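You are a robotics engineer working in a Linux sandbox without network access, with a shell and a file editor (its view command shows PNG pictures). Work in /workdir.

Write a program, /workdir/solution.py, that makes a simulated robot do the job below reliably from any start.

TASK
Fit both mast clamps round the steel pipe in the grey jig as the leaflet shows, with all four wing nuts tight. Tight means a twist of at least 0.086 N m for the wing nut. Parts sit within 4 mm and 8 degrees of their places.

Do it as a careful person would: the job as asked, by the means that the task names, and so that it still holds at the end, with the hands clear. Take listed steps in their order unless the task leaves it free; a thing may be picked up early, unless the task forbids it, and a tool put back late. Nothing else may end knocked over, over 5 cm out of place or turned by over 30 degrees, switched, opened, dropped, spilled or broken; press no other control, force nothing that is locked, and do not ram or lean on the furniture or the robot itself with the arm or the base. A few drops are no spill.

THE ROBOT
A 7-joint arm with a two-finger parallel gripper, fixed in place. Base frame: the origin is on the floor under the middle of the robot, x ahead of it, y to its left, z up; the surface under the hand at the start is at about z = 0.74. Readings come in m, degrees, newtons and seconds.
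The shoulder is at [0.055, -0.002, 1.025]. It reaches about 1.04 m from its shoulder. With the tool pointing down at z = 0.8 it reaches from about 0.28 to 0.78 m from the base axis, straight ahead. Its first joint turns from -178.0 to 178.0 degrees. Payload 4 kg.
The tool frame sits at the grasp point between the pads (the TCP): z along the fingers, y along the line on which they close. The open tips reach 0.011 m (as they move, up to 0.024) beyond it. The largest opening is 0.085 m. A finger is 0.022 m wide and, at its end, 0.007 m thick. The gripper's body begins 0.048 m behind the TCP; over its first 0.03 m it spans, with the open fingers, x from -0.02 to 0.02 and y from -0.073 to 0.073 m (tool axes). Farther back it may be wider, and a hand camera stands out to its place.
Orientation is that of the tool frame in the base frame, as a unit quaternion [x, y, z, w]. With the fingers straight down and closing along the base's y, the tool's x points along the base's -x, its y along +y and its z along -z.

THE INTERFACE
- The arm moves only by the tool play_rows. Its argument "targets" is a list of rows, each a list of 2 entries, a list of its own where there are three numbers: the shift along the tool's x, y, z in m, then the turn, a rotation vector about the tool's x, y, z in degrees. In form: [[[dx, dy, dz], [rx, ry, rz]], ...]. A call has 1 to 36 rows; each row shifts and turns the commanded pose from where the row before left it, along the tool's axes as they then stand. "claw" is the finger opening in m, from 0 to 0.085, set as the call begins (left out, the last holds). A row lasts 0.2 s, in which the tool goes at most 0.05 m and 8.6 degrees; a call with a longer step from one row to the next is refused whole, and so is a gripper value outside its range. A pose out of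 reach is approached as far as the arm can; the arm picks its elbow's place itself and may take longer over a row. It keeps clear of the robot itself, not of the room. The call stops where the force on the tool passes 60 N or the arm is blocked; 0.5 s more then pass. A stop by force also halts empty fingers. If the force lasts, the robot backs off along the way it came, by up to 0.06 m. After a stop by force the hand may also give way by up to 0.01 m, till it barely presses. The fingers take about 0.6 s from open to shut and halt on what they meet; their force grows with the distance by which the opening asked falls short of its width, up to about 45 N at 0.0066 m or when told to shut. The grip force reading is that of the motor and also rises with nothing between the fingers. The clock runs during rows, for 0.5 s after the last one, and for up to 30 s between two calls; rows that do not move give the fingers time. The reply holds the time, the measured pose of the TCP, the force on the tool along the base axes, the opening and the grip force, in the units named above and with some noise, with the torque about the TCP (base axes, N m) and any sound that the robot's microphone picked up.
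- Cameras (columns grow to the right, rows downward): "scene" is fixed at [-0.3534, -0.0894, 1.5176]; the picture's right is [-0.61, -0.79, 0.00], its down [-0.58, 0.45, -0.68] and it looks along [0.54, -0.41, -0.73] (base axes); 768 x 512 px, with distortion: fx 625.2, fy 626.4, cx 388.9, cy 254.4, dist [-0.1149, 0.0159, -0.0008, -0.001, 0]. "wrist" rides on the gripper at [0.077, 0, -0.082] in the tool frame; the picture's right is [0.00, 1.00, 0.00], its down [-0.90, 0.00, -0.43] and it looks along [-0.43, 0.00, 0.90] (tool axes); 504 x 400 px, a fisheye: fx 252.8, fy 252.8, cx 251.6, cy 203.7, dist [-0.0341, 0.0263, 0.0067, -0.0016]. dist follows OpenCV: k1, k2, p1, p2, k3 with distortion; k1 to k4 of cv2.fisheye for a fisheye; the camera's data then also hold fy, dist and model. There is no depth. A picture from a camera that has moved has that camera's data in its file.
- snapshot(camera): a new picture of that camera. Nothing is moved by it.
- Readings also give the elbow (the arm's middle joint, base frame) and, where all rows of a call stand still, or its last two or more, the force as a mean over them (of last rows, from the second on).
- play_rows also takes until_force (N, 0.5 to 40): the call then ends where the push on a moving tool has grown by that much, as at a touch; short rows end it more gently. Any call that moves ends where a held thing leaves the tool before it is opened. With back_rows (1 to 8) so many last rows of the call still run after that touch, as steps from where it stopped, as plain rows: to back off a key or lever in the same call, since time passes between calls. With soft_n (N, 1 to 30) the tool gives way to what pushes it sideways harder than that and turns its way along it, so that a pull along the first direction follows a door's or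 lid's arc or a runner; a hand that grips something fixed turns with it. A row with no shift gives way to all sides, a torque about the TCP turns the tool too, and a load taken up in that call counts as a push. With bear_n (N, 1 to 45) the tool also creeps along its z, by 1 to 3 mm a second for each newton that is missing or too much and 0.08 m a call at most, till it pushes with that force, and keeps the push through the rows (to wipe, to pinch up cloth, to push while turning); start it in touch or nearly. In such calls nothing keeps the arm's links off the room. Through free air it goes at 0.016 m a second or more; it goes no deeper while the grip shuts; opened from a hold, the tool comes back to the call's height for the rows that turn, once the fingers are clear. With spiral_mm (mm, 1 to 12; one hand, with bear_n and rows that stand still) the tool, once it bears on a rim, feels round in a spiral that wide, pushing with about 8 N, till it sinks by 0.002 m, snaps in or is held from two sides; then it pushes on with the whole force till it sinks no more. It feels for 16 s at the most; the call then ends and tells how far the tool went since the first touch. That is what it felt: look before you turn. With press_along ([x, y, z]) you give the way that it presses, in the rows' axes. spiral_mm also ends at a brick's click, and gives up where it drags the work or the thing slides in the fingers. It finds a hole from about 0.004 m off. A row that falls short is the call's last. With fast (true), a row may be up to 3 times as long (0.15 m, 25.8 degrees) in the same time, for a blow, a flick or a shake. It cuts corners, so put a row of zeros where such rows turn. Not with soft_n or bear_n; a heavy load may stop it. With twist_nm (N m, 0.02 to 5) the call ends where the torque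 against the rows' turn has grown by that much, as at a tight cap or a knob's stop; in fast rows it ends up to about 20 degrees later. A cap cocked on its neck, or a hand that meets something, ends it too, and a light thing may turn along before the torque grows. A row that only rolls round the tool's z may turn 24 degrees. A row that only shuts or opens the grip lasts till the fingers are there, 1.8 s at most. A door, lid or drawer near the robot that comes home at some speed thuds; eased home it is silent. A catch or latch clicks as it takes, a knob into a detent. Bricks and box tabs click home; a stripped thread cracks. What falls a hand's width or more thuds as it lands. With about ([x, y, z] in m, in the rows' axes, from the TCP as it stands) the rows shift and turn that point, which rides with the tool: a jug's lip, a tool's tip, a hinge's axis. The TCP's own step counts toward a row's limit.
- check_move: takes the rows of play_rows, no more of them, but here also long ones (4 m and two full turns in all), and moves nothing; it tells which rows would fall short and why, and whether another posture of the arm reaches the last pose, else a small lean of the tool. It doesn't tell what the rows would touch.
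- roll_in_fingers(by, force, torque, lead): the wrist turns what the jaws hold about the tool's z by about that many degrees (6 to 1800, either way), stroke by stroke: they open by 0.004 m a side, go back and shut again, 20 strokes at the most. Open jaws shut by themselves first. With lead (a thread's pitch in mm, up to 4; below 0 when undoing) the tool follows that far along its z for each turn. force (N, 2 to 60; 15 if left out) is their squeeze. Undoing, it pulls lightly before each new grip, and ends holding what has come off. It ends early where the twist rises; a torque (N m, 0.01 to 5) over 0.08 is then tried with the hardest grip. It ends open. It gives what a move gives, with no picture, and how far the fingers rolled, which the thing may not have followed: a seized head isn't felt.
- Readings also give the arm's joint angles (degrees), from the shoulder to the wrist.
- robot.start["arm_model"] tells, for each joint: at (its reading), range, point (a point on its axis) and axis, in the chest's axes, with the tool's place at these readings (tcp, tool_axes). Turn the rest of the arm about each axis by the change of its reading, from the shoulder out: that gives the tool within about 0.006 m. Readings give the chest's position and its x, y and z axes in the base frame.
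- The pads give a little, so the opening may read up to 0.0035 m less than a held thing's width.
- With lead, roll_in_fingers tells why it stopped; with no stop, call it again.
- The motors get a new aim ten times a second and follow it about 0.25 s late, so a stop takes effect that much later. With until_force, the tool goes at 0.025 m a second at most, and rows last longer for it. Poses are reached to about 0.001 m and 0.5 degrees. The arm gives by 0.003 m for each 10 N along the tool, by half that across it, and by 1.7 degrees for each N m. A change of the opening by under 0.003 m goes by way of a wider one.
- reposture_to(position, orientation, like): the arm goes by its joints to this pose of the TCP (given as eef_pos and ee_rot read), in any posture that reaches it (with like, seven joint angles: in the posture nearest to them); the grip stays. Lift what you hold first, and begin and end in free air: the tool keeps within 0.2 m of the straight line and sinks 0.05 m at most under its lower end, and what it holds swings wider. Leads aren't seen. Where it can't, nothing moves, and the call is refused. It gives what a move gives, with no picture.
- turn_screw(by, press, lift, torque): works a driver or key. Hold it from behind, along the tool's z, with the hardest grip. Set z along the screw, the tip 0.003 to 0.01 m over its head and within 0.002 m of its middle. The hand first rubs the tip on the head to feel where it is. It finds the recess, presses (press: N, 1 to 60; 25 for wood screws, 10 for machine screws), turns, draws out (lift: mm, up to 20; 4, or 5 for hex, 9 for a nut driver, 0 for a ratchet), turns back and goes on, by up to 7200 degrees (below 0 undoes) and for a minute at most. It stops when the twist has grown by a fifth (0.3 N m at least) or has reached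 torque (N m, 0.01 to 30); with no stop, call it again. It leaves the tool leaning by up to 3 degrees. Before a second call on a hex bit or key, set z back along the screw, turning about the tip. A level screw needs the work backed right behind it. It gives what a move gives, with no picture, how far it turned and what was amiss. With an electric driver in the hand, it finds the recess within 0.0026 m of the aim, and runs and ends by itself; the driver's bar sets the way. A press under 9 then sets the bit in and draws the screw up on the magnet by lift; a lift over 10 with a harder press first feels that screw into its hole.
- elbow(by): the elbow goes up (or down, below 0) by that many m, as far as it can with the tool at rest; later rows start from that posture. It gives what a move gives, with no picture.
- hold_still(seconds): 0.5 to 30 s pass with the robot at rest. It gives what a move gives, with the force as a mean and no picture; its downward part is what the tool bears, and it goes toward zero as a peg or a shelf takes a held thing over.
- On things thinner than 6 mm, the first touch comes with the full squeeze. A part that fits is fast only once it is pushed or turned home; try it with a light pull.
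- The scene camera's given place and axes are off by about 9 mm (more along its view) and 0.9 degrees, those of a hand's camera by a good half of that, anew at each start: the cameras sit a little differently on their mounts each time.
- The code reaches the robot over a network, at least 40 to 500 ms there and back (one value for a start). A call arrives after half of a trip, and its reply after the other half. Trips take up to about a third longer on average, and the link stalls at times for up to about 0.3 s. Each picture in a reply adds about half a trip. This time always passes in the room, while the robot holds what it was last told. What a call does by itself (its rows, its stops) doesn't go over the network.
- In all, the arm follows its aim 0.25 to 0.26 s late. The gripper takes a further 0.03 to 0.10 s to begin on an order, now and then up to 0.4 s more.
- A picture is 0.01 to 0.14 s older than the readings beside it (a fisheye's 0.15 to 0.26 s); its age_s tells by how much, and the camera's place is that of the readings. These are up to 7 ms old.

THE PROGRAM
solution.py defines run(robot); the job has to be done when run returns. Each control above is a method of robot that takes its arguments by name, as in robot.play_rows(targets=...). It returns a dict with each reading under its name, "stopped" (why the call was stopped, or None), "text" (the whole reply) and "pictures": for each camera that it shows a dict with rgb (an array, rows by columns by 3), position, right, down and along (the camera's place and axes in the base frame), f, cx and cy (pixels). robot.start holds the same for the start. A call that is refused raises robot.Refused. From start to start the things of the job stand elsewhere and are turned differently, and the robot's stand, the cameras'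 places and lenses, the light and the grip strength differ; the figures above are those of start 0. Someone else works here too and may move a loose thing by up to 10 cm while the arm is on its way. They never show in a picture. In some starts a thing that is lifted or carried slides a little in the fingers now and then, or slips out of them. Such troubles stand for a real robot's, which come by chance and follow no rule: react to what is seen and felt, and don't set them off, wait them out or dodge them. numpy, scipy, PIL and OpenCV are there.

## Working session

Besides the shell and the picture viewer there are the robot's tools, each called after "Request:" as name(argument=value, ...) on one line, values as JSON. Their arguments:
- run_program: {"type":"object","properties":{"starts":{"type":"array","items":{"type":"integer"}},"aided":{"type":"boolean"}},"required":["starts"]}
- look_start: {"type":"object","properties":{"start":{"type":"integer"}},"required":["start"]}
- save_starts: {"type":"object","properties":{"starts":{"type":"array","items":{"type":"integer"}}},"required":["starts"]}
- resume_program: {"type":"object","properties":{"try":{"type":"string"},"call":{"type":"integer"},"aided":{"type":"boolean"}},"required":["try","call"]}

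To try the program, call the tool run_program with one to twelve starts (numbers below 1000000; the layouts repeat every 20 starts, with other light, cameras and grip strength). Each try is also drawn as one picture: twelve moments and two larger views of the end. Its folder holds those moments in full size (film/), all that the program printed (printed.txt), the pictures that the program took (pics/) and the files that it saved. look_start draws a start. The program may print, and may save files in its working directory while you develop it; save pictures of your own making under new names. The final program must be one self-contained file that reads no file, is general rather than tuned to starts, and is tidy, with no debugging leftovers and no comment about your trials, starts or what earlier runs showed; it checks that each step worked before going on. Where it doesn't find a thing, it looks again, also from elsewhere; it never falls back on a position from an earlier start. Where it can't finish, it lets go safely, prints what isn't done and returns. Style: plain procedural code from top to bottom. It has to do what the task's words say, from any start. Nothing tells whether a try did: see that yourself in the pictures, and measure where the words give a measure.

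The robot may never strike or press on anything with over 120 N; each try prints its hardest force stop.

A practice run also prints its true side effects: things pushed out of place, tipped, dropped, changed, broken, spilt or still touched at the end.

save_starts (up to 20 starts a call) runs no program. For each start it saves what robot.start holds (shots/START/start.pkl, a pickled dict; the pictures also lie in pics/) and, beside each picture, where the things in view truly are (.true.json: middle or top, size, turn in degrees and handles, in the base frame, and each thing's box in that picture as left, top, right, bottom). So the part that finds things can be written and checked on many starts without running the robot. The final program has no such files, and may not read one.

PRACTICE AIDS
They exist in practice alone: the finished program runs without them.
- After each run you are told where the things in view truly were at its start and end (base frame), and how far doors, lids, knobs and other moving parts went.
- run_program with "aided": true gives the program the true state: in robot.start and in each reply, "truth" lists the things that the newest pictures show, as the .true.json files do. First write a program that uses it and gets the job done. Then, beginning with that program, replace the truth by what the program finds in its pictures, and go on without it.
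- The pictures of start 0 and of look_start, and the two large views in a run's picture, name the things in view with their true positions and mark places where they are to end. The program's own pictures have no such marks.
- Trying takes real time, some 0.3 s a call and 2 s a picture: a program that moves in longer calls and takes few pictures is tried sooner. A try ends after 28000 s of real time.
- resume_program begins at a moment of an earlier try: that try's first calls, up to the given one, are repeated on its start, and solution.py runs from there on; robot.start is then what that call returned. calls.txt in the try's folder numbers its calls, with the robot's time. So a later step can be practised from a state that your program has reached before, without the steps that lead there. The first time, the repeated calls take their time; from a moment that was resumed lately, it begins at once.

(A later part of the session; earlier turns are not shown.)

Request:
run_program(starts=[0], aided=true)

```text
start 0: the program ran to its end; ended at 27 s after 22 calls; force stops 0; side effects: none; picture: runs/002_start0/film.png
truly, at the start (base frame, m): grey clamp jig middle [0.159, -0.514, 0.773], turned 143.0 degrees; short steel pipe middle [0.449, -0.653, 0.77], turned -170.0 degrees; u-bolt middle [0.483, -0.545, 0.758], turned 100.0 degrees; pipe saddle middle [-0.113, -0.641, 0.756], turned -34.0 degrees; u-bolt middle [0.38, -0.563, 0.758], turned 100.0 degrees; pipe saddle middle [-0.045, -0.403, 0.752], turned 54.0 degrees; wing nut middle [0.004, -0.477, 0.75], turned 99.0 degrees; wing nut middle [-0.094, -0.47, 0.75], turned 13.0 degrees; wing nut middle [0.008, -0.708, 0.75], turned -143.0 degrees; wing nut middle [-0.188, -0.626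, 0.754], turned -93.0 degrees; red pipe tray middle [0.439, -0.599, 0.749], turned -170.0 degrees
truly, at the end (base frame, m): grey clamp jig middle [0.159, -0.514, 0.773], turned 143.0 degrees; short steel pipe middle [0.449, -0.653, 0.77], turned -170.0 degrees; u-bolt middle [0.483, -0.545, 0.758], turned 100.0 degrees; pipe saddle middle [-0.113, -0.641, 0.756], turned -34.0 degrees; u-bolt middle [0.38, -0.563, 0.758], turned 100.0 degrees; pipe saddle middle [-0.045, -0.403, 0.752], turned 54.0 degrees; wing nut middle [0.004, -0.477, 0.75], turned 99.0 degrees; wing nut middle [-0.094, -0.47, 0.75], turned 13.0 degrees; wing nut middle [0.008, -0.708, 0.75], turned -143.0 degrees; wing nut middle [-0.188, -0.626, 0.754], turned -93.0 degrees; red saddle tray middle [-0.13, -0.608, 0.746], turned 180.0 degrees; blue shorts middle [-0.359, -0.732, 0.772]
 'yaw': -93.0, 'tilt': 0, 'foot_top_z': [0.744, 0.763]}
{'name': 'red pipe tray', 'centre': [0.439, -0.599, 0.749], 'size': [0.215, 0.205, 0.018], 'yaw': -170.0, 'tilt': 0, 'foot_top_z': [0.74, 0.758]}
[ 0.26 -0.45  0.95] [0.2606, -0.4504, 0.9495] None [-65.0, 29.6, 2.0, 85.2, -1.1, 65.3, -113.0] [] 1.3
time_s: 1.3
eef_pos: [0.2606, -0.4504, 0.9495]
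ee_rot: [0.001, 1.0, 0.001, 0.0]
ft_force: [0.4, 0.8, 0.1]
torque: [0.02, -0.02, 0.0]
opening: 0.0851
finger_force: 0.1
joint angles: [-65.0, 29.6, 2.0, 85.2, -1.1, 65.3, -113.0]
elbow: [0.142, -0.1913, 1.3899]
joints allow a turn about the tool's z of: [110.0, -340.0]
chest position: [0.0001, -0.0002, 1.0248]
chest axes: [[1.0, 0.0, 0.0], [0.0, 1.0, 0.0], [0.0, 0.0, 1.0]]
[ 0.19  -0.514  0.88 ] [0.1891, -0.5146, 0.8783] None [-75.2, 38.7, 1.6, 82.9, -1.4, 58.5, -102.8] [] 2.5
jig ['stopped', 'text', 'taken', 'truth', 'pictures']
[ 0.19  -0.514  0.88 ] [0.1913, -0.5131, 0.8821] None [-69.2, 38.3, 11.1, 83.5, -7.9, 58.7, -134.7] [] 4.4
jig2 ['stopped', 'text', 'taken', 'truth', 'pictures']
[ 0.19  -0.514  0.85 ] [0.189, -0.5143, 0.8495] None [-82.5, 41.6, -11.1, 84.6, 9.1, 54.7, -58.3] [] 7.7
jig3 ['stopped', 'text', 'taken', 'truth', 'pictures']
[ 0.19  -0.514  0.92 ] [0.1905, -0.5151, 0.9198] None [-75.2, 35.6, 1.1, 80.2, -0.5, 63.5, -103.7] [] 10.0
[ 0.4   -0.563  0.85 ] [0.3999, -0.5605, 0.8498] None [-58.9, 57.8, 0.0, 48.8, -0.1, 73.7, -110.8] [] 12.6
u ['stopped', 'text', 'taken', 'truth', 'pictures']
[ 0.46 -0.62  0.85] [0.4501, -0.6092, 0.8511] None [-57.5, 78.5, 2.1, 1.9, -2.3, 99.4, -112.6] [] 15.4
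pipe ['stopped', 'text', 'taken', 'truth', 'pictures']
[ 0.26 -0.45  0.95] [0.2594, -0.451, 0.951] None [-63.5, 29.4, 4.0, 85.2, -1.6, 65.5, -112.3] [] 18.6
[ 0.03  -0.477  0.85 ] [0.0324, -0.4762, 0.8477] None [-91.2, 35.4, 3.7, 96.6, -3.1, 48.2, -83.5] [] 20.8
[ 0.03  -0.477  0.785] [0.0295, -0.4779, 0.7875] None [-91.0, 41.4, 4.2, 99.2, -4.3, 39.4, -82.7] [] 22.0
nut ['stopped', 'text', 'taken', 'truth', 'pictures']
[ 0.004 -0.477  0.785] [0.0028, -0.4767, 0.7833] None [-96.0, 42.2, 1.7, 98.5, -2.0, 39.7, -72.5] [] 23.4
nut2 ['stopped', 'text', 'taken', 'truth', 'pictures']
[-0.03  -0.403  0.81 ] [-0.0301, -0.4037, 0.8095] None [-93.3, 33.5, 13.3, 112.2, -12.8, 35.3, -100.7] [] 25.5
saddle ['stopped', 'text', 'taken', 'truth', 'pictures']
[-0.09  -0.403  0.785] [-0.0903, -0.4031, 0.7845] None [-102.1, 38.1, 12.5, 109.2, -14.1, 34.3, -92.2] [] 26.9
saddle2 ['stopped', 'text', 'taken', 'truth', 'pictures']
```

```bash
cd /workdir; ls runs/002_start0 runs/002_start0/pics; cat runs/002_start0/calls.txt | cut -c1-200 | head; cat > mont.py <<'E'
import sys,numpy as np
from PIL import Image
def mont(files,out,cols=2,scale=1.5,crop=None):
    ims=[Image.open(f).convert('RGB') if isinstance(f,str) else Image.fromarray(f) for f in files]
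    if crop: ims=[i.crop(crop) for i in ims]
    ims=[i.resize((int(i.width*scale),int(i.height*scale)),Image.BICUBIC) for i in ims]
    w,h=max(i.width for i in ims),max(i.height for i in ims)
    M=Image.new('RGB',(w*cols,h*((len(ims)+cols-1)//cols)))
    for k,i in enumerate(ims): M.paste(i,(k%cols*w,k//cols*h))
    M.save(out)
if __name__=='__main__':
    mont(sys.argv[4:],sys.argv[1],int(sys.argv[2]),float(sys.argv[3]))
E
python3 - <<'E'
import pickle
from mont import *
L=pickle.load(open('/workdir/runs/002_start0/log.pkl','rb'))
print(L[0][1]['text'],L[0][1]['taken'],{k:v for k,v in L[0][1]['pictures']['wrist'].items() if k!='rgb'})
I=[l[1]['pictures']['wrist']['rgb'] for l in L]
mont(I[:4],'pics/a.png',2,1.6); mont(I[5:9],'pics/b.png',2,1.6)
E
```

```text
runs/002_start0:
calls.txt
film
film.png
log.pkl
pics
printed.txt
solution.py

runs/002_start0/pics:
000_scene.json
000_scene.png
000_wrist.json
000_wrist.png
003_wrist.json
003_wrist.png
005_wrist.json
005_wrist.png
008_wrist.json
008_wrist.png
011_wrist.json
011_wrist.png
014_wrist.json
014_wrist.png
019_wrist.json
019_wrist.png
021_wrist.json
021_wrist.png
023_wrist.json
023_wrist.png
026_wrist.json
026_wrist.png
1 1.3 s play_rows
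2 2.5 s play_rows
3 2.7 s snapshot
4 4.4 s play_rows
5 4.6 s snapshot
6 7.7 s play_rows
7 7.9 s snapshot
8 10.0 s play_rows
9 12.6 s play_rows
10 12.8 s snapshot
taken  {'position': array([ 0.1128, -0.5134,  0.9599]), 'right': array([0.0031, 1.    , 0.0022]), 'down': array([ 0.9021, -0.0037,  0.4314]), 'along': array([ 4.314e-01,  7.000e-04, -9.021e-01]), 'f': 252.8, 'cx': 251.6, 'cy': 203.7, 'fy': 252.8, 'dist': array([-0.0341,  0.0263,  0.0067, -0.0016]), 'model': 'fisheye', 'age_s': 0.184}
```

View /workdir/pics/a.png

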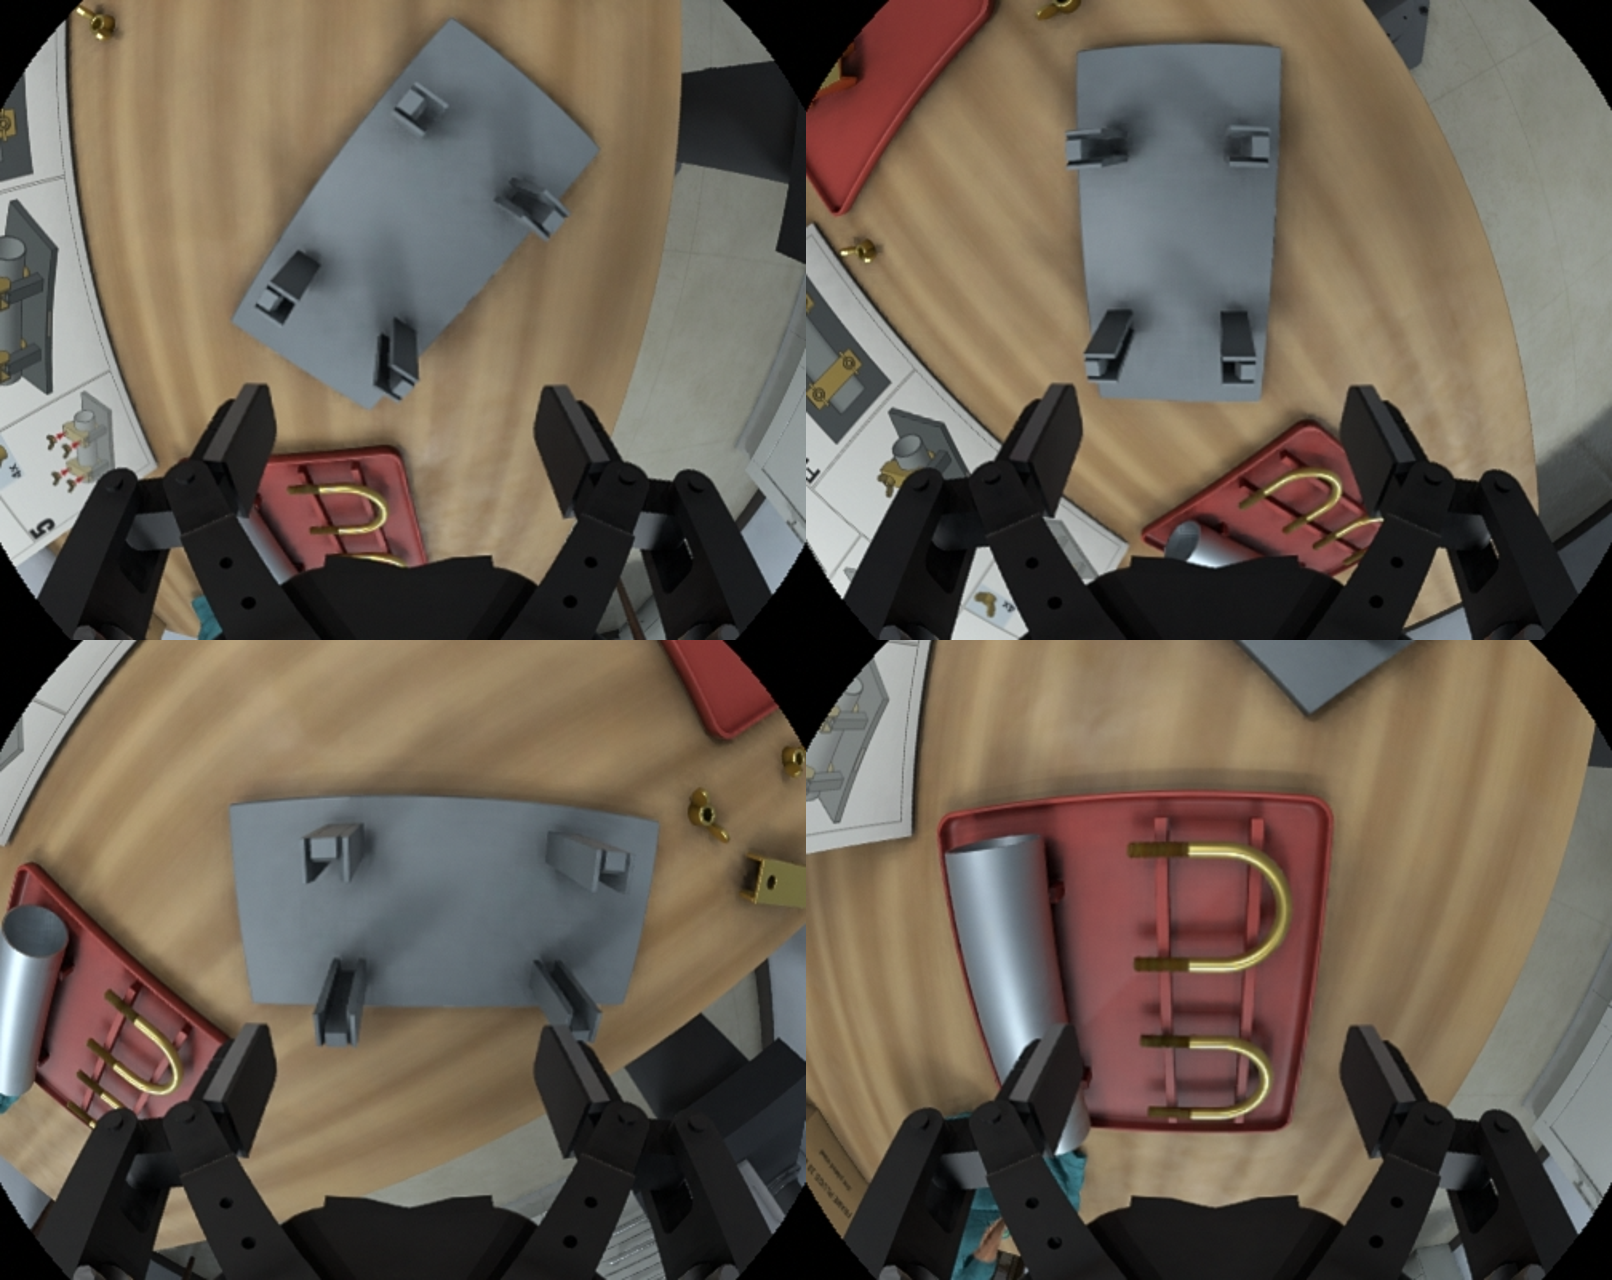

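View /workdir/pics/b.png

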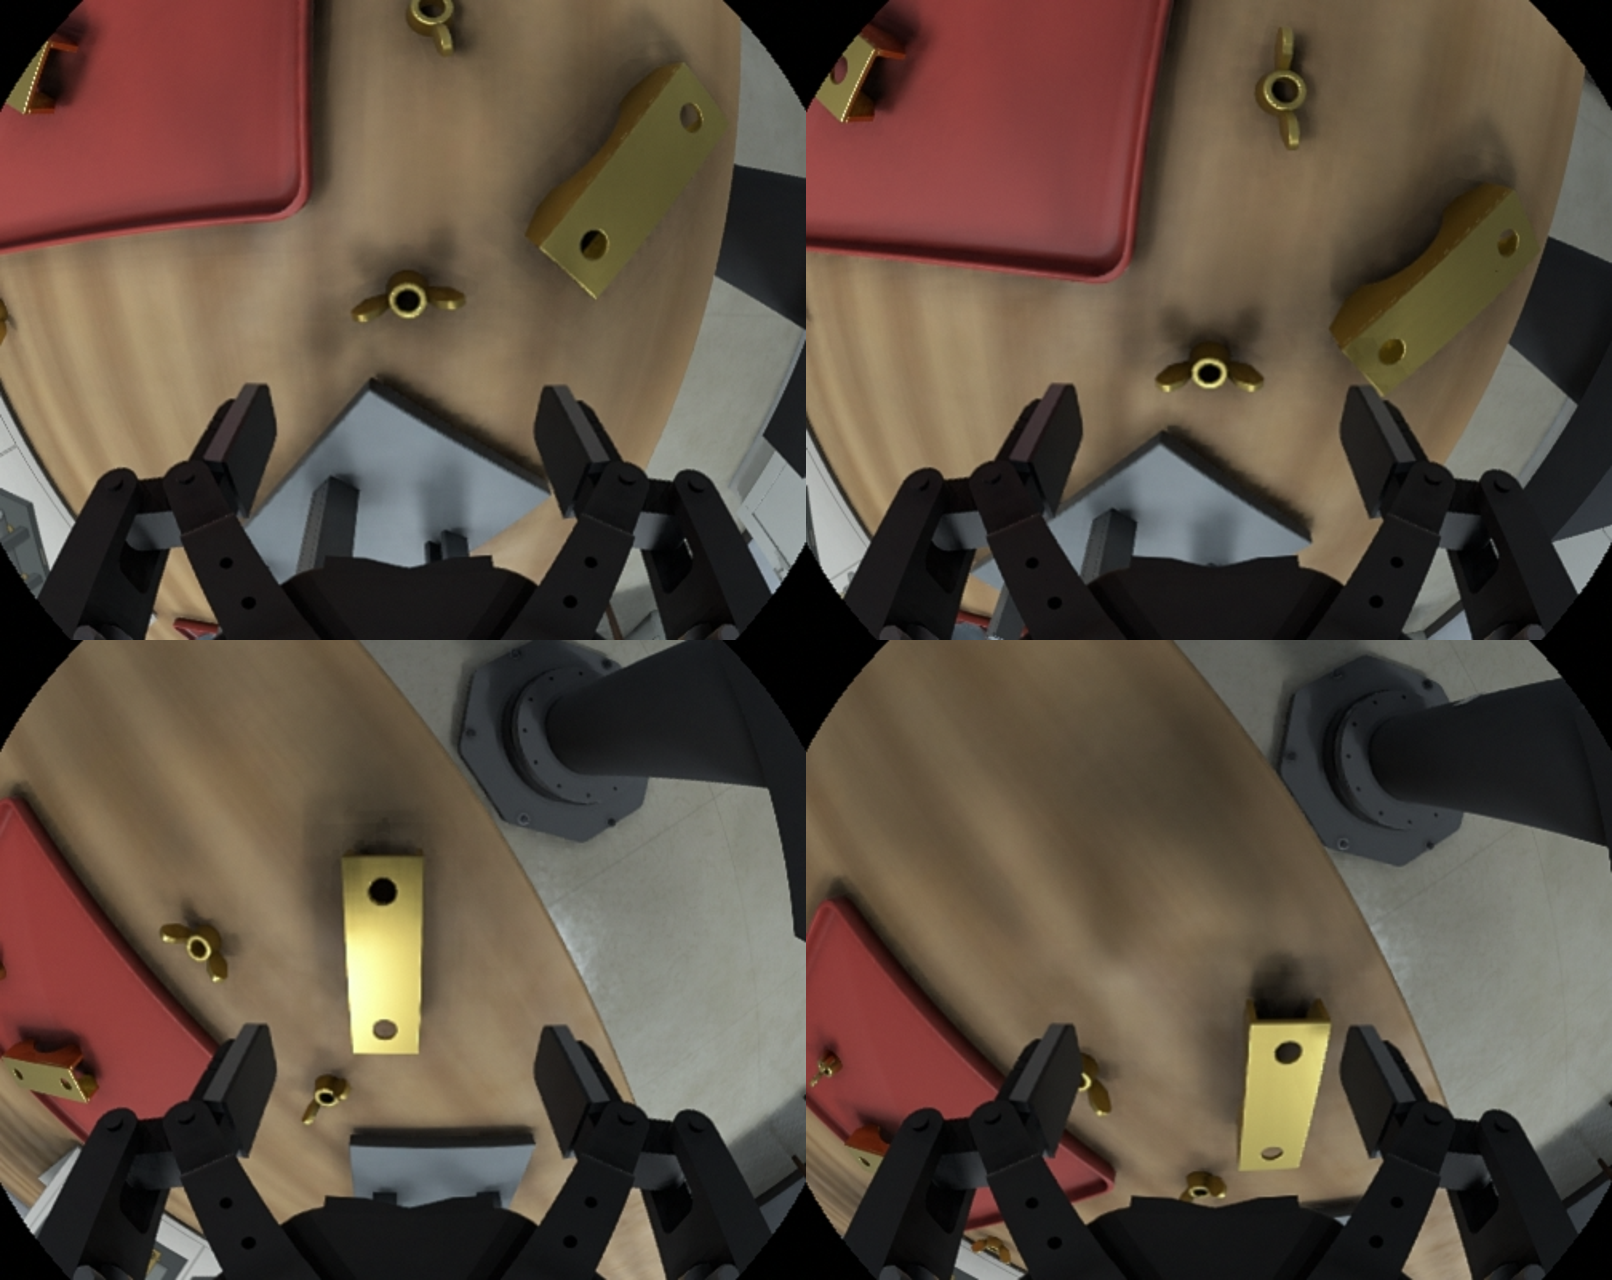

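```bash
cd /workdir; cat > lib0.py <<'E'
import numpy as np, pickle, time
from scipy.spatial.transform import Rotation as Rot
def pose(r): return np.array(r['eef_pos']), Rot.from_quat(r['ee_rot']).as_matrix()
def down(yaw,tilt=0,taz=None):
    """tool x toward yaw; hand leans (its back moves) toward azimuth taz (default: yaw) by tilt"""
    c,s=np.cos(np.radians(yaw)),np.sin(np.radians(yaw))
    R=np.array([[c,s,0],[s,-c,0],[0,0,-1.]])
    a=np.radians(yaw if taz is None else taz)
    return Rot.from_rotvec(np.radians(tilt)*np.array([-np.sin(a),np.cos(a),0])).as_matrix()@R
def rows_to(p0,R0,p1,R1,step=0.04,turn=8.0):
    rv=Rot.from_matrix(R0.T@R1).as_rotvec()
    n=int(max(1,np.ceil(np.linalg.norm(p1-p0)/step),np.ceil(np.degrees(np.linalg.norm(rv))/turn)))
    rows=[];R=R0
    for i in range(n):
        rows.append([list(map(float,R.T@(p1-p0)/n)),list(map(float,np.degrees(rv)/n))]); R=R@Rot.from_rotvec(rv/n).as_matrix()
    return rows
class S: pass
def init(robot):
    S.robot=robot; S.r=robot.start; S.p,S.R=pose(S.r); S.log=[]
def err():
    p,R=pose(S.r); return np.round((p-S.p)*1000,1),np.round(np.degrees(Rot.from_matrix(R@S.R.T).as_rotvec()),2)
def rep(tag=''):
    r=S.r; print(tag,'t',r['time_s'],r['eef_pos'],'err',*err(),r['stopped'],'F',r['ft_force'],'T',r['torque'],'op',r['opening'],r['finger_force'],'q',r['joint angles'])
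def go(p,R=None,step=0.04,turn=8.0,pad=0,**k):
    p=np.array(p,float); R=S.R if R is None else R
    S.r=S.robot.play_rows(targets=rows_to(S.p,S.R,p,R,step,turn)+[[[0,0,0],[0,0,0]]]*pad,**k)
    S.p,S.R=p,R; rep('go')
    if S.r['stopped']: print(S.r['text']); S.p,S.R=pose(S.r)
def still(t=0.5):
    S.r=S.robot.hold_still(seconds=t); rep('still')
def snap(name,cam='wrist'):
    s=S.robot.snapshot(camera=cam); S.log.append(dict(name=name,pic=s['pictures'][cam],r={k:v for k,v in S.r.items() if k!='pictures'},truth=s.get('truth'))); return s
def save(): pickle.dump(S.log,open('log.pkl','wb'))
CAM=np.array([0.077,0,-0.082]); AL=np.array([-0.43,0,0.903])
def view(target,dist,R,name):
    p=np.array(target)-R@(CAM+AL*dist); go(p,R); still(); snap(name)
E
cat lib0.py > solution.py; cat >> solution.py <<'E'
def run(robot):
    init(robot)
    go([0.26,-0.45,0.95],down(180)); still(); still(); still(2)
    go([0.261,-0.45,0.95]); still()
    go([0.2615,-0.45,0.95]); still()
    go([0.2615,-0.45,0.949]); still()
    print(robot.check_move(targets=[[[-0.3,0,0.1],[0,0,0]],[[-0.3,0,0.],[0,0,0]]]))
    J=[0.159,-0.514,0.78]
    for yaw,t in [(180,0),(233,0),(233,-25),(280,0),(323,0),(323,-25),(323,20),(370,0),(413,0),(413,20)]:
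        view(J,0.2 if t<=0 else 0.19,down(yaw,t),'jig')
    go([0.159,-0.514,0.93],down(323))
    ax=np.array([np.cos(np.radians(143)),np.sin(np.radians(143)),0]); ay=np.cross([0,0,1],ax)
    P=np.array([0.159,-0.514,0.806])-0.055*ax
    for yaw in (323,):
        go(P-0.077*np.array([np.cos(np.radians(yaw)),np.sin(np.radians(yaw)),0])+[0,0,0.03],down(yaw)); still(); snap('post')
        go(P-0.077*np.array([np.cos(np.radians(yaw)),np.sin(np.radians(yaw)),0])+[0,0,0.03]+0.033*ay,down(yaw)); still(); snap('post')
    go([0.159,-0.514,0.93],down(280))
    U=[0.38,-0.563,0.758]
    for yaw,t in [(280,-15),(330,-15),(240,-15),(190,0)]:
        view(U,0.16,down(yaw,t,280),'u')
    go([0.159,-0.514,0.93],down(234))
    A=[-0.045,-0.403,0.755]
    for yaw,t in [(234,0),(234,-25),(280,0),(324,0),(324,-25)]:
        view(A,0.155,down(yaw,t),'saddle')
    N=[-0.094,-0.47,0.75]
    go([-0.06,-0.45,0.86],down(283))
    for yaw,t in [(283,0),(283,-25),(240,0),(193,0),(193,25)]:
        view(N,0.145,down(yaw,t),'nut')
    go([0.1,-0.45,0.95],down(283))
    snap('s','scene')
    go(S.p,claw=0.066,pad=4); still(); snap('fing')
    go(S.p,claw=0.028,pad=4); still(); snap('fing')
    go(S.p,claw=0.0,pad=4); still(); snap('fing')
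    save()
E
```

```text
(no output)
```

Request:
run_program(starts=[0])

```text
start 0: the program ran to its end; ended at 121 s after 104 calls; force stops 0; side effects: none; picture: runs/003_start0/film.png
truly, at the start (base frame, m): grey clamp jig middle [0.159, -0.514, 0.773], turned 143.0 degrees; short steel pipe middle [0.449, -0.653, 0.77], turned -170.0 degrees; u-bolt middle [0.483, -0.545, 0.758], turned 100.0 degrees; pipe saddle middle [-0.113, -0.641, 0.756], turned -34.0 degrees; u-bolt middle [0.38, -0.563, 0.758], turned 100.0 degrees; pipe saddle middle [-0.045, -0.403, 0.752], turned 54.0 degrees; wing nut middle [0.004, -0.477, 0.75], turned 99.0 degrees; wing nut middle [-0.094, -0.47, 0.75], turned 13.0 degrees; wing nut middle [0.008, -0.708, 0.75], turned -143.0 degrees; wing nut middle [-0.188, -0.626, 0.754], turned -93.0 degrees; red pipe tray middle [0.439, -0.599, 0.749], turned -170.0 degrees
truly, at the end (base frame, m): grey clamp jig middle [0.159, -0.514, 0.773], turned 143.0 degrees; short steel pipe middle [0.449, -0.653, 0.77], turned -170.0 degrees; u-bolt middle [0.483, -0.545, 0.758], turned 100.0 degrees; pipe saddle middle [-0.113, -0.641, 0.756], turned -34.0 degrees; u-bolt middle [0.38, -0.563, 0.758], turned 100.0 degrees; pipe saddle middle [-0.045, -0.403, 0.752], turned 54.0 degrees; wing nut middle [0.004, -0.477, 0.75], turned 99.0 degrees; wing nut middle [-0.094, -0.47, 0.75], turned 13.0 degrees; wing nut middle [0.008, -0.708, 0.75], turned -143.0 degrees; wing nut middle [-0.188, -0.626, 0.754], turned -93.0 degrees; red saddle tray middle [-0.13, -0.608, 0.746], turned 180.0 degrees; mast clamps leaflet middle [0.155, -0.838, 0.873], turned 180.0 degrees; red pipe tray middle [0.439, -0.599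, 0.749], turned -170.0 degrees
T [-0.01, 0.02, 0.01] op 0.0851 0.1 q [-143.9, 41.5, -30.9, 121.8, 36.8, 3.8, 9.5]
go t 100.8 [-0.0852, -0.4584, 0.799] err [ 1.5 -1.1  0.1] [0.1  0.06 0.  ] None F [-0.1, -0.7, -0.5] T [0.09, -0.01, 0.01] op 0.0851 0.1 q [-118.2, 42.0, -16.4, 97.7, 16.3, 42.7, -26.3]
still t 101.9 [-0.0853, -0.4574, 0.7985] err [ 1.4 -0.1 -0.4] [0.1  0.06 0.1 ] None F [0.5, -0.8, -0.6] T [0.01, -0.01, -0.02] op 0.0851 0.0 q [-118.2, 42.0, -16.4, 97.9, 16.4, 42.5, -26.2]
go t 104.0 [-0.0789, -0.4661, 0.7991] err [0.8 0.6 0.2] [-0.09 -0.24 -0.03] None F [0.4, -0.9, 0.2] T [-0.01, 0.02, 0.03] op 0.0851 0.0 q [-109.1, 41.2, -3.5, 96.9, 3.1, 42.1, -62.8]
still t 105.1 [-0.0789, -0.4659, 0.7988] err [ 0.8  0.8 -0.1] [ 0.03 -0.23  0.21] None F [0.0, -0.3, -0.2] T [-0.02, 0.01, 0.0] op 0.0851 0.2 q [-109.2, 41.2, -3.5, 96.9, 3.2, 42.1, -62.7]
go t 106.8 [-0.0994, -0.4715, 0.8014] err [1.8 0.2 0.9] [-0.02  0.34  0.19] None F [0.1, 0.1, -0.4] T [-0.03, -0.02, -0.03] op 0.0851 0.1 q [-127.6, 53.7, -14.9, 76.4, -7.3, 67.3, -46.1]
still t 107.9 [-0.0999, -0.4714, 0.8011] err [1.3 0.3 0.6] [-0.11  0.36  0.04] None F [-0.3, 0.1, -0.1] T [0.0, -0.01, 0.02] op 0.0851 0.0 q [-127.6, 53.7, -14.8, 76.4, -7.3, 67.3, -46.1]
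go t 111.2 [0.1021, -0.4494, 0.9495] err [ 2.1  0.6 -0.5] [ 0.    0.   -0.02] None F [0.0, -0.8, 0.1] T [0.05, 0.0, -0.03] op 0.0851 0.0 q [-108.0, 28.8, -34.9, 92.8, 17.9, 64.0, -8.6]
go t 113.3 [0.1014, -0.4496, 0.9493] err [ 1.4  0.4 -0.7] [ 0.    0.   -0.02] None F [-0.1, 0.0, -0.3] T [0.03, 0.01, 0.01] op 0.0658 0.1 q [-108.0, 28.9, -34.9, 92.8, 17.9, 64.0, -8.4]
still t 114.5 [0.1014, -0.4496, 0.9493] err [ 1.4  0.4 -0.7] [0.   0.   0.07] None F [0.0, -0.3, -0.5] T [-0.01, 0.01, 0.0] op 0.0658 0.1 q [-108.0, 28.9, -34.9, 92.8, 18.0, 64.0, -8.4]
go t 116.7 [0.1014, -0.4496, 0.9492] err [ 1.4  0.4 -0.8] [0.   0.   0.07] None F [0.1, 0.1, 0.9] T [-0.01, 0.0, 0.02] op 0.0279 0.0 q [-108.0, 28.9, -34.9, 92.8, 17.9, 64.0, -8.4]
still t 117.9 [0.1014, -0.4496, 0.9492] err [ 1.4  0.4 -0.8] [ 0.    0.   -0.02] None F [0.3, 0.3, -0.2] T [-0.01, 0.0, 0.0] op 0.0279 0.0 q [-108.0, 28.9, -34.9, 92.8, 17.9, 64.0, -8.4]
go t 120.0 [0.1014, -0.4496, 0.9493] err [ 1.4  0.4 -0.7] [0.   0.   0.07] None F [0.4, -0.2, 1.3] T [0.01, 0.0, -0.02] op 0.0002 33.7 q [-108.0, 28.9, -34.9, 92.8, 17.9, 64.0, -8.4]
still t 121.1 [0.1014, -0.4496, 0.9493] err [ 1.4  0.4 -0.7] [0.   0.   0.07] None F [-0.4, 0.5, 0.6] T [0.02, 0.03, 0.05] op 0.0002 33.3 q [-108.0, 28.9, -34.9, 92.8, 18.0, 64.0, -8.4]
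```

```bash
cd /workdir; d=$(ls -d runs/* | tail -1); echo $d; cut -c1-150 $d/printed.txt | head -50
```

```text
runs/003_start0
go t 1.3 [0.2606, -0.4504, 0.9495] err [ 0.6 -0.4 -0.5] [ 0.11 -0.   -0.11] None F [0.4, 0.8, 0.1] T [0.02, -0.02, 0.0] op 0.0851 0.1 q [-65.0, 29.6, 
still t 2.4 [0.2606, -0.4506, 0.9496] err [ 0.6 -0.6 -0.4] [ 0.    0.   -0.11] None F [0.1, 0.1, -0.1] T [-0.01, -0.03, 0.01] op 0.0851 0.0 q [-64.9, 
still t 3.6 [0.2606, -0.4505, 0.9495] err [ 0.6 -0.5 -0.5] [ 0.    0.   -0.11] None F [0.1, 0.4, -0.1] T [0.0, 0.02, 0.0] op 0.0851 0.0 q [-64.9, 29.5
still t 6.2 [0.2606, -0.4505, 0.9495] err [ 0.6 -0.5 -0.5] [ 0.    0.   -0.11] None F [0.8, 0.1, 0.1] T [-0.01, 0.0, 0.0] op 0.0851 0.0 q [-64.9, 29.5
go t 7.1 [0.2615, -0.4512, 0.9496] err [ 0.5 -1.2 -0.4] [ 0.    0.   -0.11] None F [-0.1, -0.2, 1.5] T [0.0, 0.02, -0.02] op 0.0851 0.1 q [-64.9, 29.6
still t 8.2 [0.2614, -0.4512, 0.9496] err [ 0.4 -1.2 -0.4] [ 0.    0.   -0.11] None F [0.1, -0.1, -0.8] T [0.01, -0.02, -0.03] op 0.0851 0.0 q [-64.9,
go t 9.1 [0.2618, -0.4502, 0.9496] err [ 0.3 -0.2 -0.4] [ 0.    0.   -0.11] None F [-0.4, 0.1, 0.7] T [-0.02, -0.03, -0.01] op 0.0851 0.0 q [-64.8, 29
still t 10.2 [0.2617, -0.4503, 0.9496] err [ 0.2 -0.3 -0.4] [ 0.    0.   -0.11] None F [-0.6, 0.1, 0.2] T [-0.02, -0.01, 0.01] op 0.0851 0.1 q [-64.8,
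go t 11.1 [0.2617, -0.45, 0.9484] err [ 0.2  0.  -0.6] [ 0.    0.   -0.11] None F [-0.6, 0.3, 0.3] T [0.01, -0.02, -0.02] op 0.0851 0.1 q [-64.8, 29.6
still t 12.2 [0.2617, -0.4501, 0.9485] err [ 0.2 -0.1 -0.5] [ 0.    0.   -0.11] None F [-0.4, 0.2, 0.2] T [0.02, 0.01, 0.01] op 0.0851 0.0 q [-64.8, 2
{'stopped': None, 'text': 'would fall short: row 2 (row 2: joint 4 at its end (1 is at the shoulder); short by 0.232 m and 0.0 degrees; no clear postu
go t 13.9 [0.1506, -0.5139, 0.8777] err [ 0.6  0.1 -0.9] [ 0.11 -0.23  0.  ] None F [0.6, -0.2, -0.7] T [-0.03, 0.07, 0.0] op 0.0851 0.1 q [-78.9, 37.
still t 15.0 [0.1501, -0.5137, 0.878] err [ 0.1  0.3 -0.6] [ 0.    0.   -0.11] None F [-0.5, 0.4, -0.3] T [0.03, -0.01, 0.01] op 0.0851 0.0 q [-78.8, 
go t 17.3 [0.1538, -0.5213, 0.879] err [ 0.2 -0.1  0.4] [0.   0.26 0.13] None F [0.2, 0.4, -0.2] T [0.01, 0.0, 0.0] op 0.0851 0.1 q [-86.2, 39.3, -10.
still t 18.4 [0.154, -0.5212, 0.8792] err [ 0.4 -0.   0.6] [ 0.05  0.15 -0.13] None F [-0.5, -0.7, 0.7] T [0.01, -0.05, 0.01] op 0.0851 0.0 q [-86.2, 
go t 20.2 [0.1783, -0.4881, 0.8735] err [-0.9 -0.9  0.3] [-0.16 -0.02  0.1 ] None F [-0.7, 0.2, -0.1] T [0.02, -0.03, 0.01] op 0.0851 0.0 q [-58.1, 31
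still t 21.4 [0.1788, -0.4877, 0.8731] err [-0.4 -0.5 -0.1] [-0.06  0.03  0.08] None F [-1.1, 0.7, -1.0] T [-0.03, 0.02, 0.0] op 0.0851 0.0 q [-58.0, 
go t 23.7 [0.1602, -0.5225, 0.8783] err [-0.4  0.4 -0.3] [-0.07 -0.09  0.23] None F [-0.6, 1.0, 0.9] T [-0.01, 0.0, 0.02] op 0.0851 0.1 q [-96.3, 42.8
still t 24.8 [0.1603, -0.5227, 0.8784] err [-0.3  0.2 -0.2] [-0.16 -0.01  0.14] None F [0.3, 0.3, 0.5] T [0.03, 0.07, -0.02] op 0.0851 0.1 q [-96.2, 4
go t 27.1 [0.1669, -0.5201, 0.8791] err [ 0.7 -0.7  0.5] [-0.22  0.07  0.28] None F [1.0, 0.9, 0.7] T [0.0, 0.01, 0.0] op 0.0851 0.0 q [-100.8, 45.4, 
still t 28.2 [0.167, -0.5201, 0.879] err [ 0.8 -0.7  0.4] [-0.22  0.07  0.06] None F [-0.2, 0.0, -0.2] T [0.0, -0.03, 0.01] op 0.0851 0.0 q [-100.7, 4
go t 29.9 [0.133, -0.494, 0.8733] err [ 0.8 -0.2  0.1] [-0.33  0.05  0.29] None F [0.2, 0.0, -0.1] T [-0.05, -0.01, -0.01] op 0.0851 0.0 q [-129.4, 42
still t 31.1 [0.1325, -0.4941, 0.873] err [ 0.3 -0.3 -0.2] [-0.21 -0.01  0.17] None F [-0.5, 0.1, -0.3] T [-0.03, 0.04, -0.01] op 0.0851 0.1 q [-129.5
go t 33.1 [0.1861, -0.5358, 0.8619] err [-0.9 -0.7 -0.7] [-0.11 -0.14 -0.31] None F [0.0, -0.5, -0.2] T [0.01, 0.01, -0.01] op 0.0851 0.0 q [-83.1, 58
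still t 34.3 [0.1866, -0.5354, 0.8616] err [-0.4 -0.3 -1. ] [-0.21 -0.13 -0.15] None F [0.1, -0.2, -0.2] T [0.0, 0.03, 0.01] op 0.0851 0.1 q [-83.0, 5
go t 36.5 [0.1692, -0.5129, 0.8788] err [ 1.3 -0.5  0.2] [0.1  0.12 0.21] None F [0.1, -0.4, 0.1] T [0.01, 0.01, 0.0] op 0.0851 0.1 q [-105.2, 48.8, -
still t 37.7 [0.1691, -0.5131, 0.8786] err [ 1.2 -0.7  0. ] [ 0.22  0.13 -0.02] None F [-0.2, 0.1, -0.9] T [0.01, -0.02, 0.0] op 0.0851 0.1 q [-105.1,
go t 39.7 [0.164, -0.5069, 0.8782] err [-0.4 -0.1 -0.4] [-0.15  0.05  0.08] None F [-0.3, 0.4, 0.2] T [0.0, 0.0, -0.03] op 0.0851 0.1 q [-109.6, 52.3,
still t 40.9 [0.1644, -0.5072, 0.8785] err [-0.  -0.4 -0.1] [-0.15  0.05 -0.02] None F [-0.4, 0.4, 0.1] T [0.0, 0.0, 0.01] op 0.0851 0.1 q [-109.5, 52
go t 42.4 [0.1791, -0.4855, 0.8622] err [-1.   0.5 -0.4] [0.3  0.1  0.14] None F [-0.8, 0.2, 0.1] T [-0.01, -0.02, -0.01] op 0.0851 0.1 q [-97.2, 43.3
still t 43.5 [0.1791, -0.4855, 0.8623] err [-1.   0.5 -0.3] [0.3  0.1  0.14] None F [-0.2, 0.6, -1.0] T [0.03, 0.02, 0.0] op 0.0851 0.0 q [-97.3, 43.3
go t 46.8 [0.1598, -0.5136, 0.9296] err [ 0.8  0.4 -0.4] [-0.04 -0.11 -0.34] None F [0.1, -0.2, 0.1] T [0.04, -0.01, -0.03] op 0.0851 0.1 q [-102.8, 4
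go t 48.8 [0.1393, -0.5033, 0.8359] err [-2.1 -2.5 -0.1] [-0.04 -0.11 -0.09] None F [-0.2, 0.2, 0.4] T [0.01, -0.02, -0.03] op 0.0851 0.0 q [-104.3, 4
still t 50.0 [0.1394, -0.5033, 0.8359] err [-2.  -2.5 -0.1] [-0.04 -0.11 -0.09] None F [0.3, -0.5, -0.4] T [0.01, 0.0, 0.01] op 0.0851 0.0 q [-104.3, 
go t 51.8 [0.1212, -0.5287, 0.8344] err [-0.4 -1.6 -1.6] [-0.04 -0.11 -0.09] None F [-0.2, 0.4, 1.0] T [0.02, 0.02, -0.01] op 0.0851 0.0 q [-105.2, 49
still t 53.0 [0.1212, -0.5286, 0.8345] err [-0.4 -1.5 -1.5] [-0.04 -0.11 -0.09] None F [-0.3, 0.9, 0.5] T [-0.02, 0.01, 0.0] op 0.0851 0.1 q [-105.2, 
go t 55.2 [0.1603, -0.5155, 0.9301] err [ 1.3 -1.5  0.1] [-0.06 -0.25 -0.02] None F [0.7, -0.4, -0.1] T [0.02, 0.01, 0.02] op 0.0851 0.1 q [-97.4, 38.
go t 58.0 [0.376, -0.5401, 0.817] err [ 0.2 -0.8  0.8] [ 0.06  0.09 -0.02] None F [-0.3, 0.5, 0.1] T [-0.01, 0.03, 0.04] op 0.0851 0.0 q [-68.9, 49.2,
still t 59.2 [0.3761, -0.5399, 0.8166] err [ 0.3 -0.6  0.4] [0.23 0.12 0.05] None F [-0.2, -0.2, 0.3] T [0.02, 0.02, -0.01] op 0.0851 0.2 q [-68.9, 49
go t 61.4 [0.3697, -0.5439, 0.8171] err [-0.4 -0.7  0.1] [-0.04  0.13 -0.19] None F [0.2, 0.9, 0.8] T [-0.01, 0.0, 0.01] op 0.0851 0.1 q [-75.2, 51.7,
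still t 62.6 [0.37, -0.5438, 0.8171] err [-0.1 -0.6  0.1] [-0.05  0.14 -0.08] None F [0.4, 0.2, 0.5] T [-0.01, -0.02, -0.01] op 0.0851 0.2 q [-75.2, 5
go t 65.9 [0.3814, -0.54, 0.8166] err [ 0.1  0.2 -0.1] [ 0.12 -0.29 -0.05] None F [0.3, -0.3, -0.8] T [-0.07, 0.0, -0.06] op 0.0851 0.0 q [-63.2, 48.0
still t 67.0 [0.3813, -0.5405, 0.8171] err [-0.  -0.3  0.4] [ 0.07 -0.18  0.03] None F [-0.2, 0.0, -0.3] T [0.01, -0.03, -0.01] op 0.0851 0.0 q [-63.2
go t 70.1 [0.3887, -0.5615, 0.8203] err [ 0.6  0.1 -0.2] [-0.12  0.1   0.21] None F [0.3, 0.3, -0.3] T [0.02, 0.01, -0.01] op 0.0851 0.0 q [-61.8, 58.
still t 71.2 [0.3887, -0.5616, 0.8206] err [ 0.6 -0.   0.1] [-0.12  0.1   0.21] None F [-0.3, 0.7, 0.2] T [0.04, 0.0, 0.01] op 0.0851 0.1 q [-61.8, 58
go t 73.8 [0.1602, -0.5139, 0.9296] err [ 1.2  0.1 -0.4] [-0.1  -0.05  0.  ] None F [-0.1, -0.7, 0.6] T [0.0, -0.03, -0.02] op 0.0851 0.1 q [-90.2, 36
go t 76.6 [-0.0375, -0.3947, 0.8144] err [ 1.4 -0.1  1.4] [-0.1  -0.05  0.  ] None F [-1.0, -0.1, 0.3] T [-0.03, 0.02, 0.03] op 0.0851 0.1 q [-116.0, 
still t 77.8 [-0.0375, -0.3946, 0.8142] err [1.4 0.  1.2] [-0.1  -0.05  0.  ] None F [0.7, 0.3, -0.1] T [0.02, 0.0, 0.0] op 0.0851 0.1 q [-116.0, 33.8
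go t 79.7 [-0.0234, -0.3762, 0.8038] err [ 1.7 -0.6  0.6] [ 0.07 -0.08 -0.02] None F [0.9, -0.1, -0.2] T [0.0, 0.02, 0.03] op 0.0851 0.1 q [-65.7, 32.
still t 80.9 [-0.0233, -0.3764, 0.8035] err [ 1.8 -0.8  0.3] [ 0.17 -0.03 -0.05] None F [0.4, -0.3, 0.4] T [-0.02, 0.0, 0.0] op 0.0851 0.0 q [-65.4, 3
```

```bash
cd /workdir; python3 - <<'E'
import pickle
from mont import *
L=pickle.load(open('/workdir/runs/003_start0/log.pkl','rb'))
print([(i,l['name']) for i,l in enumerate(L)])
I=[l['pic']['rgb'] for l in L]
mont([I[i] for i in (2,5,10,11)],'pics/a.png',2,2,(60,20,440,300)); mont([I[i] for i in (17,20,22,25,21,12)],'pics/b.png',3,3.2,(172,134,332,274))
E
```

```text
[(0, 'jig'), (1, 'jig'), (2, 'jig'), (3, 'jig'), (4, 'jig'), (5, 'jig'), (6, 'jig'), (7, 'jig'), (8, 'jig'), (9, 'jig'), (10, 'post'), (11, 'post'), (12, 'u'), (13, 'u'), (14, 'u'), (15, 'u'), (16, 'saddle'), (17, 'saddle'), (18, 'saddle'), (19, 'saddle'), (20, 'saddle'), (21, 'nut'), (22, 'nut'), (23, 'nut'), (24, 'nut'), (25, 'nut'), (26, 's'), (27, 'fing'), (28, 'fing'), (29, 'fing')]
```

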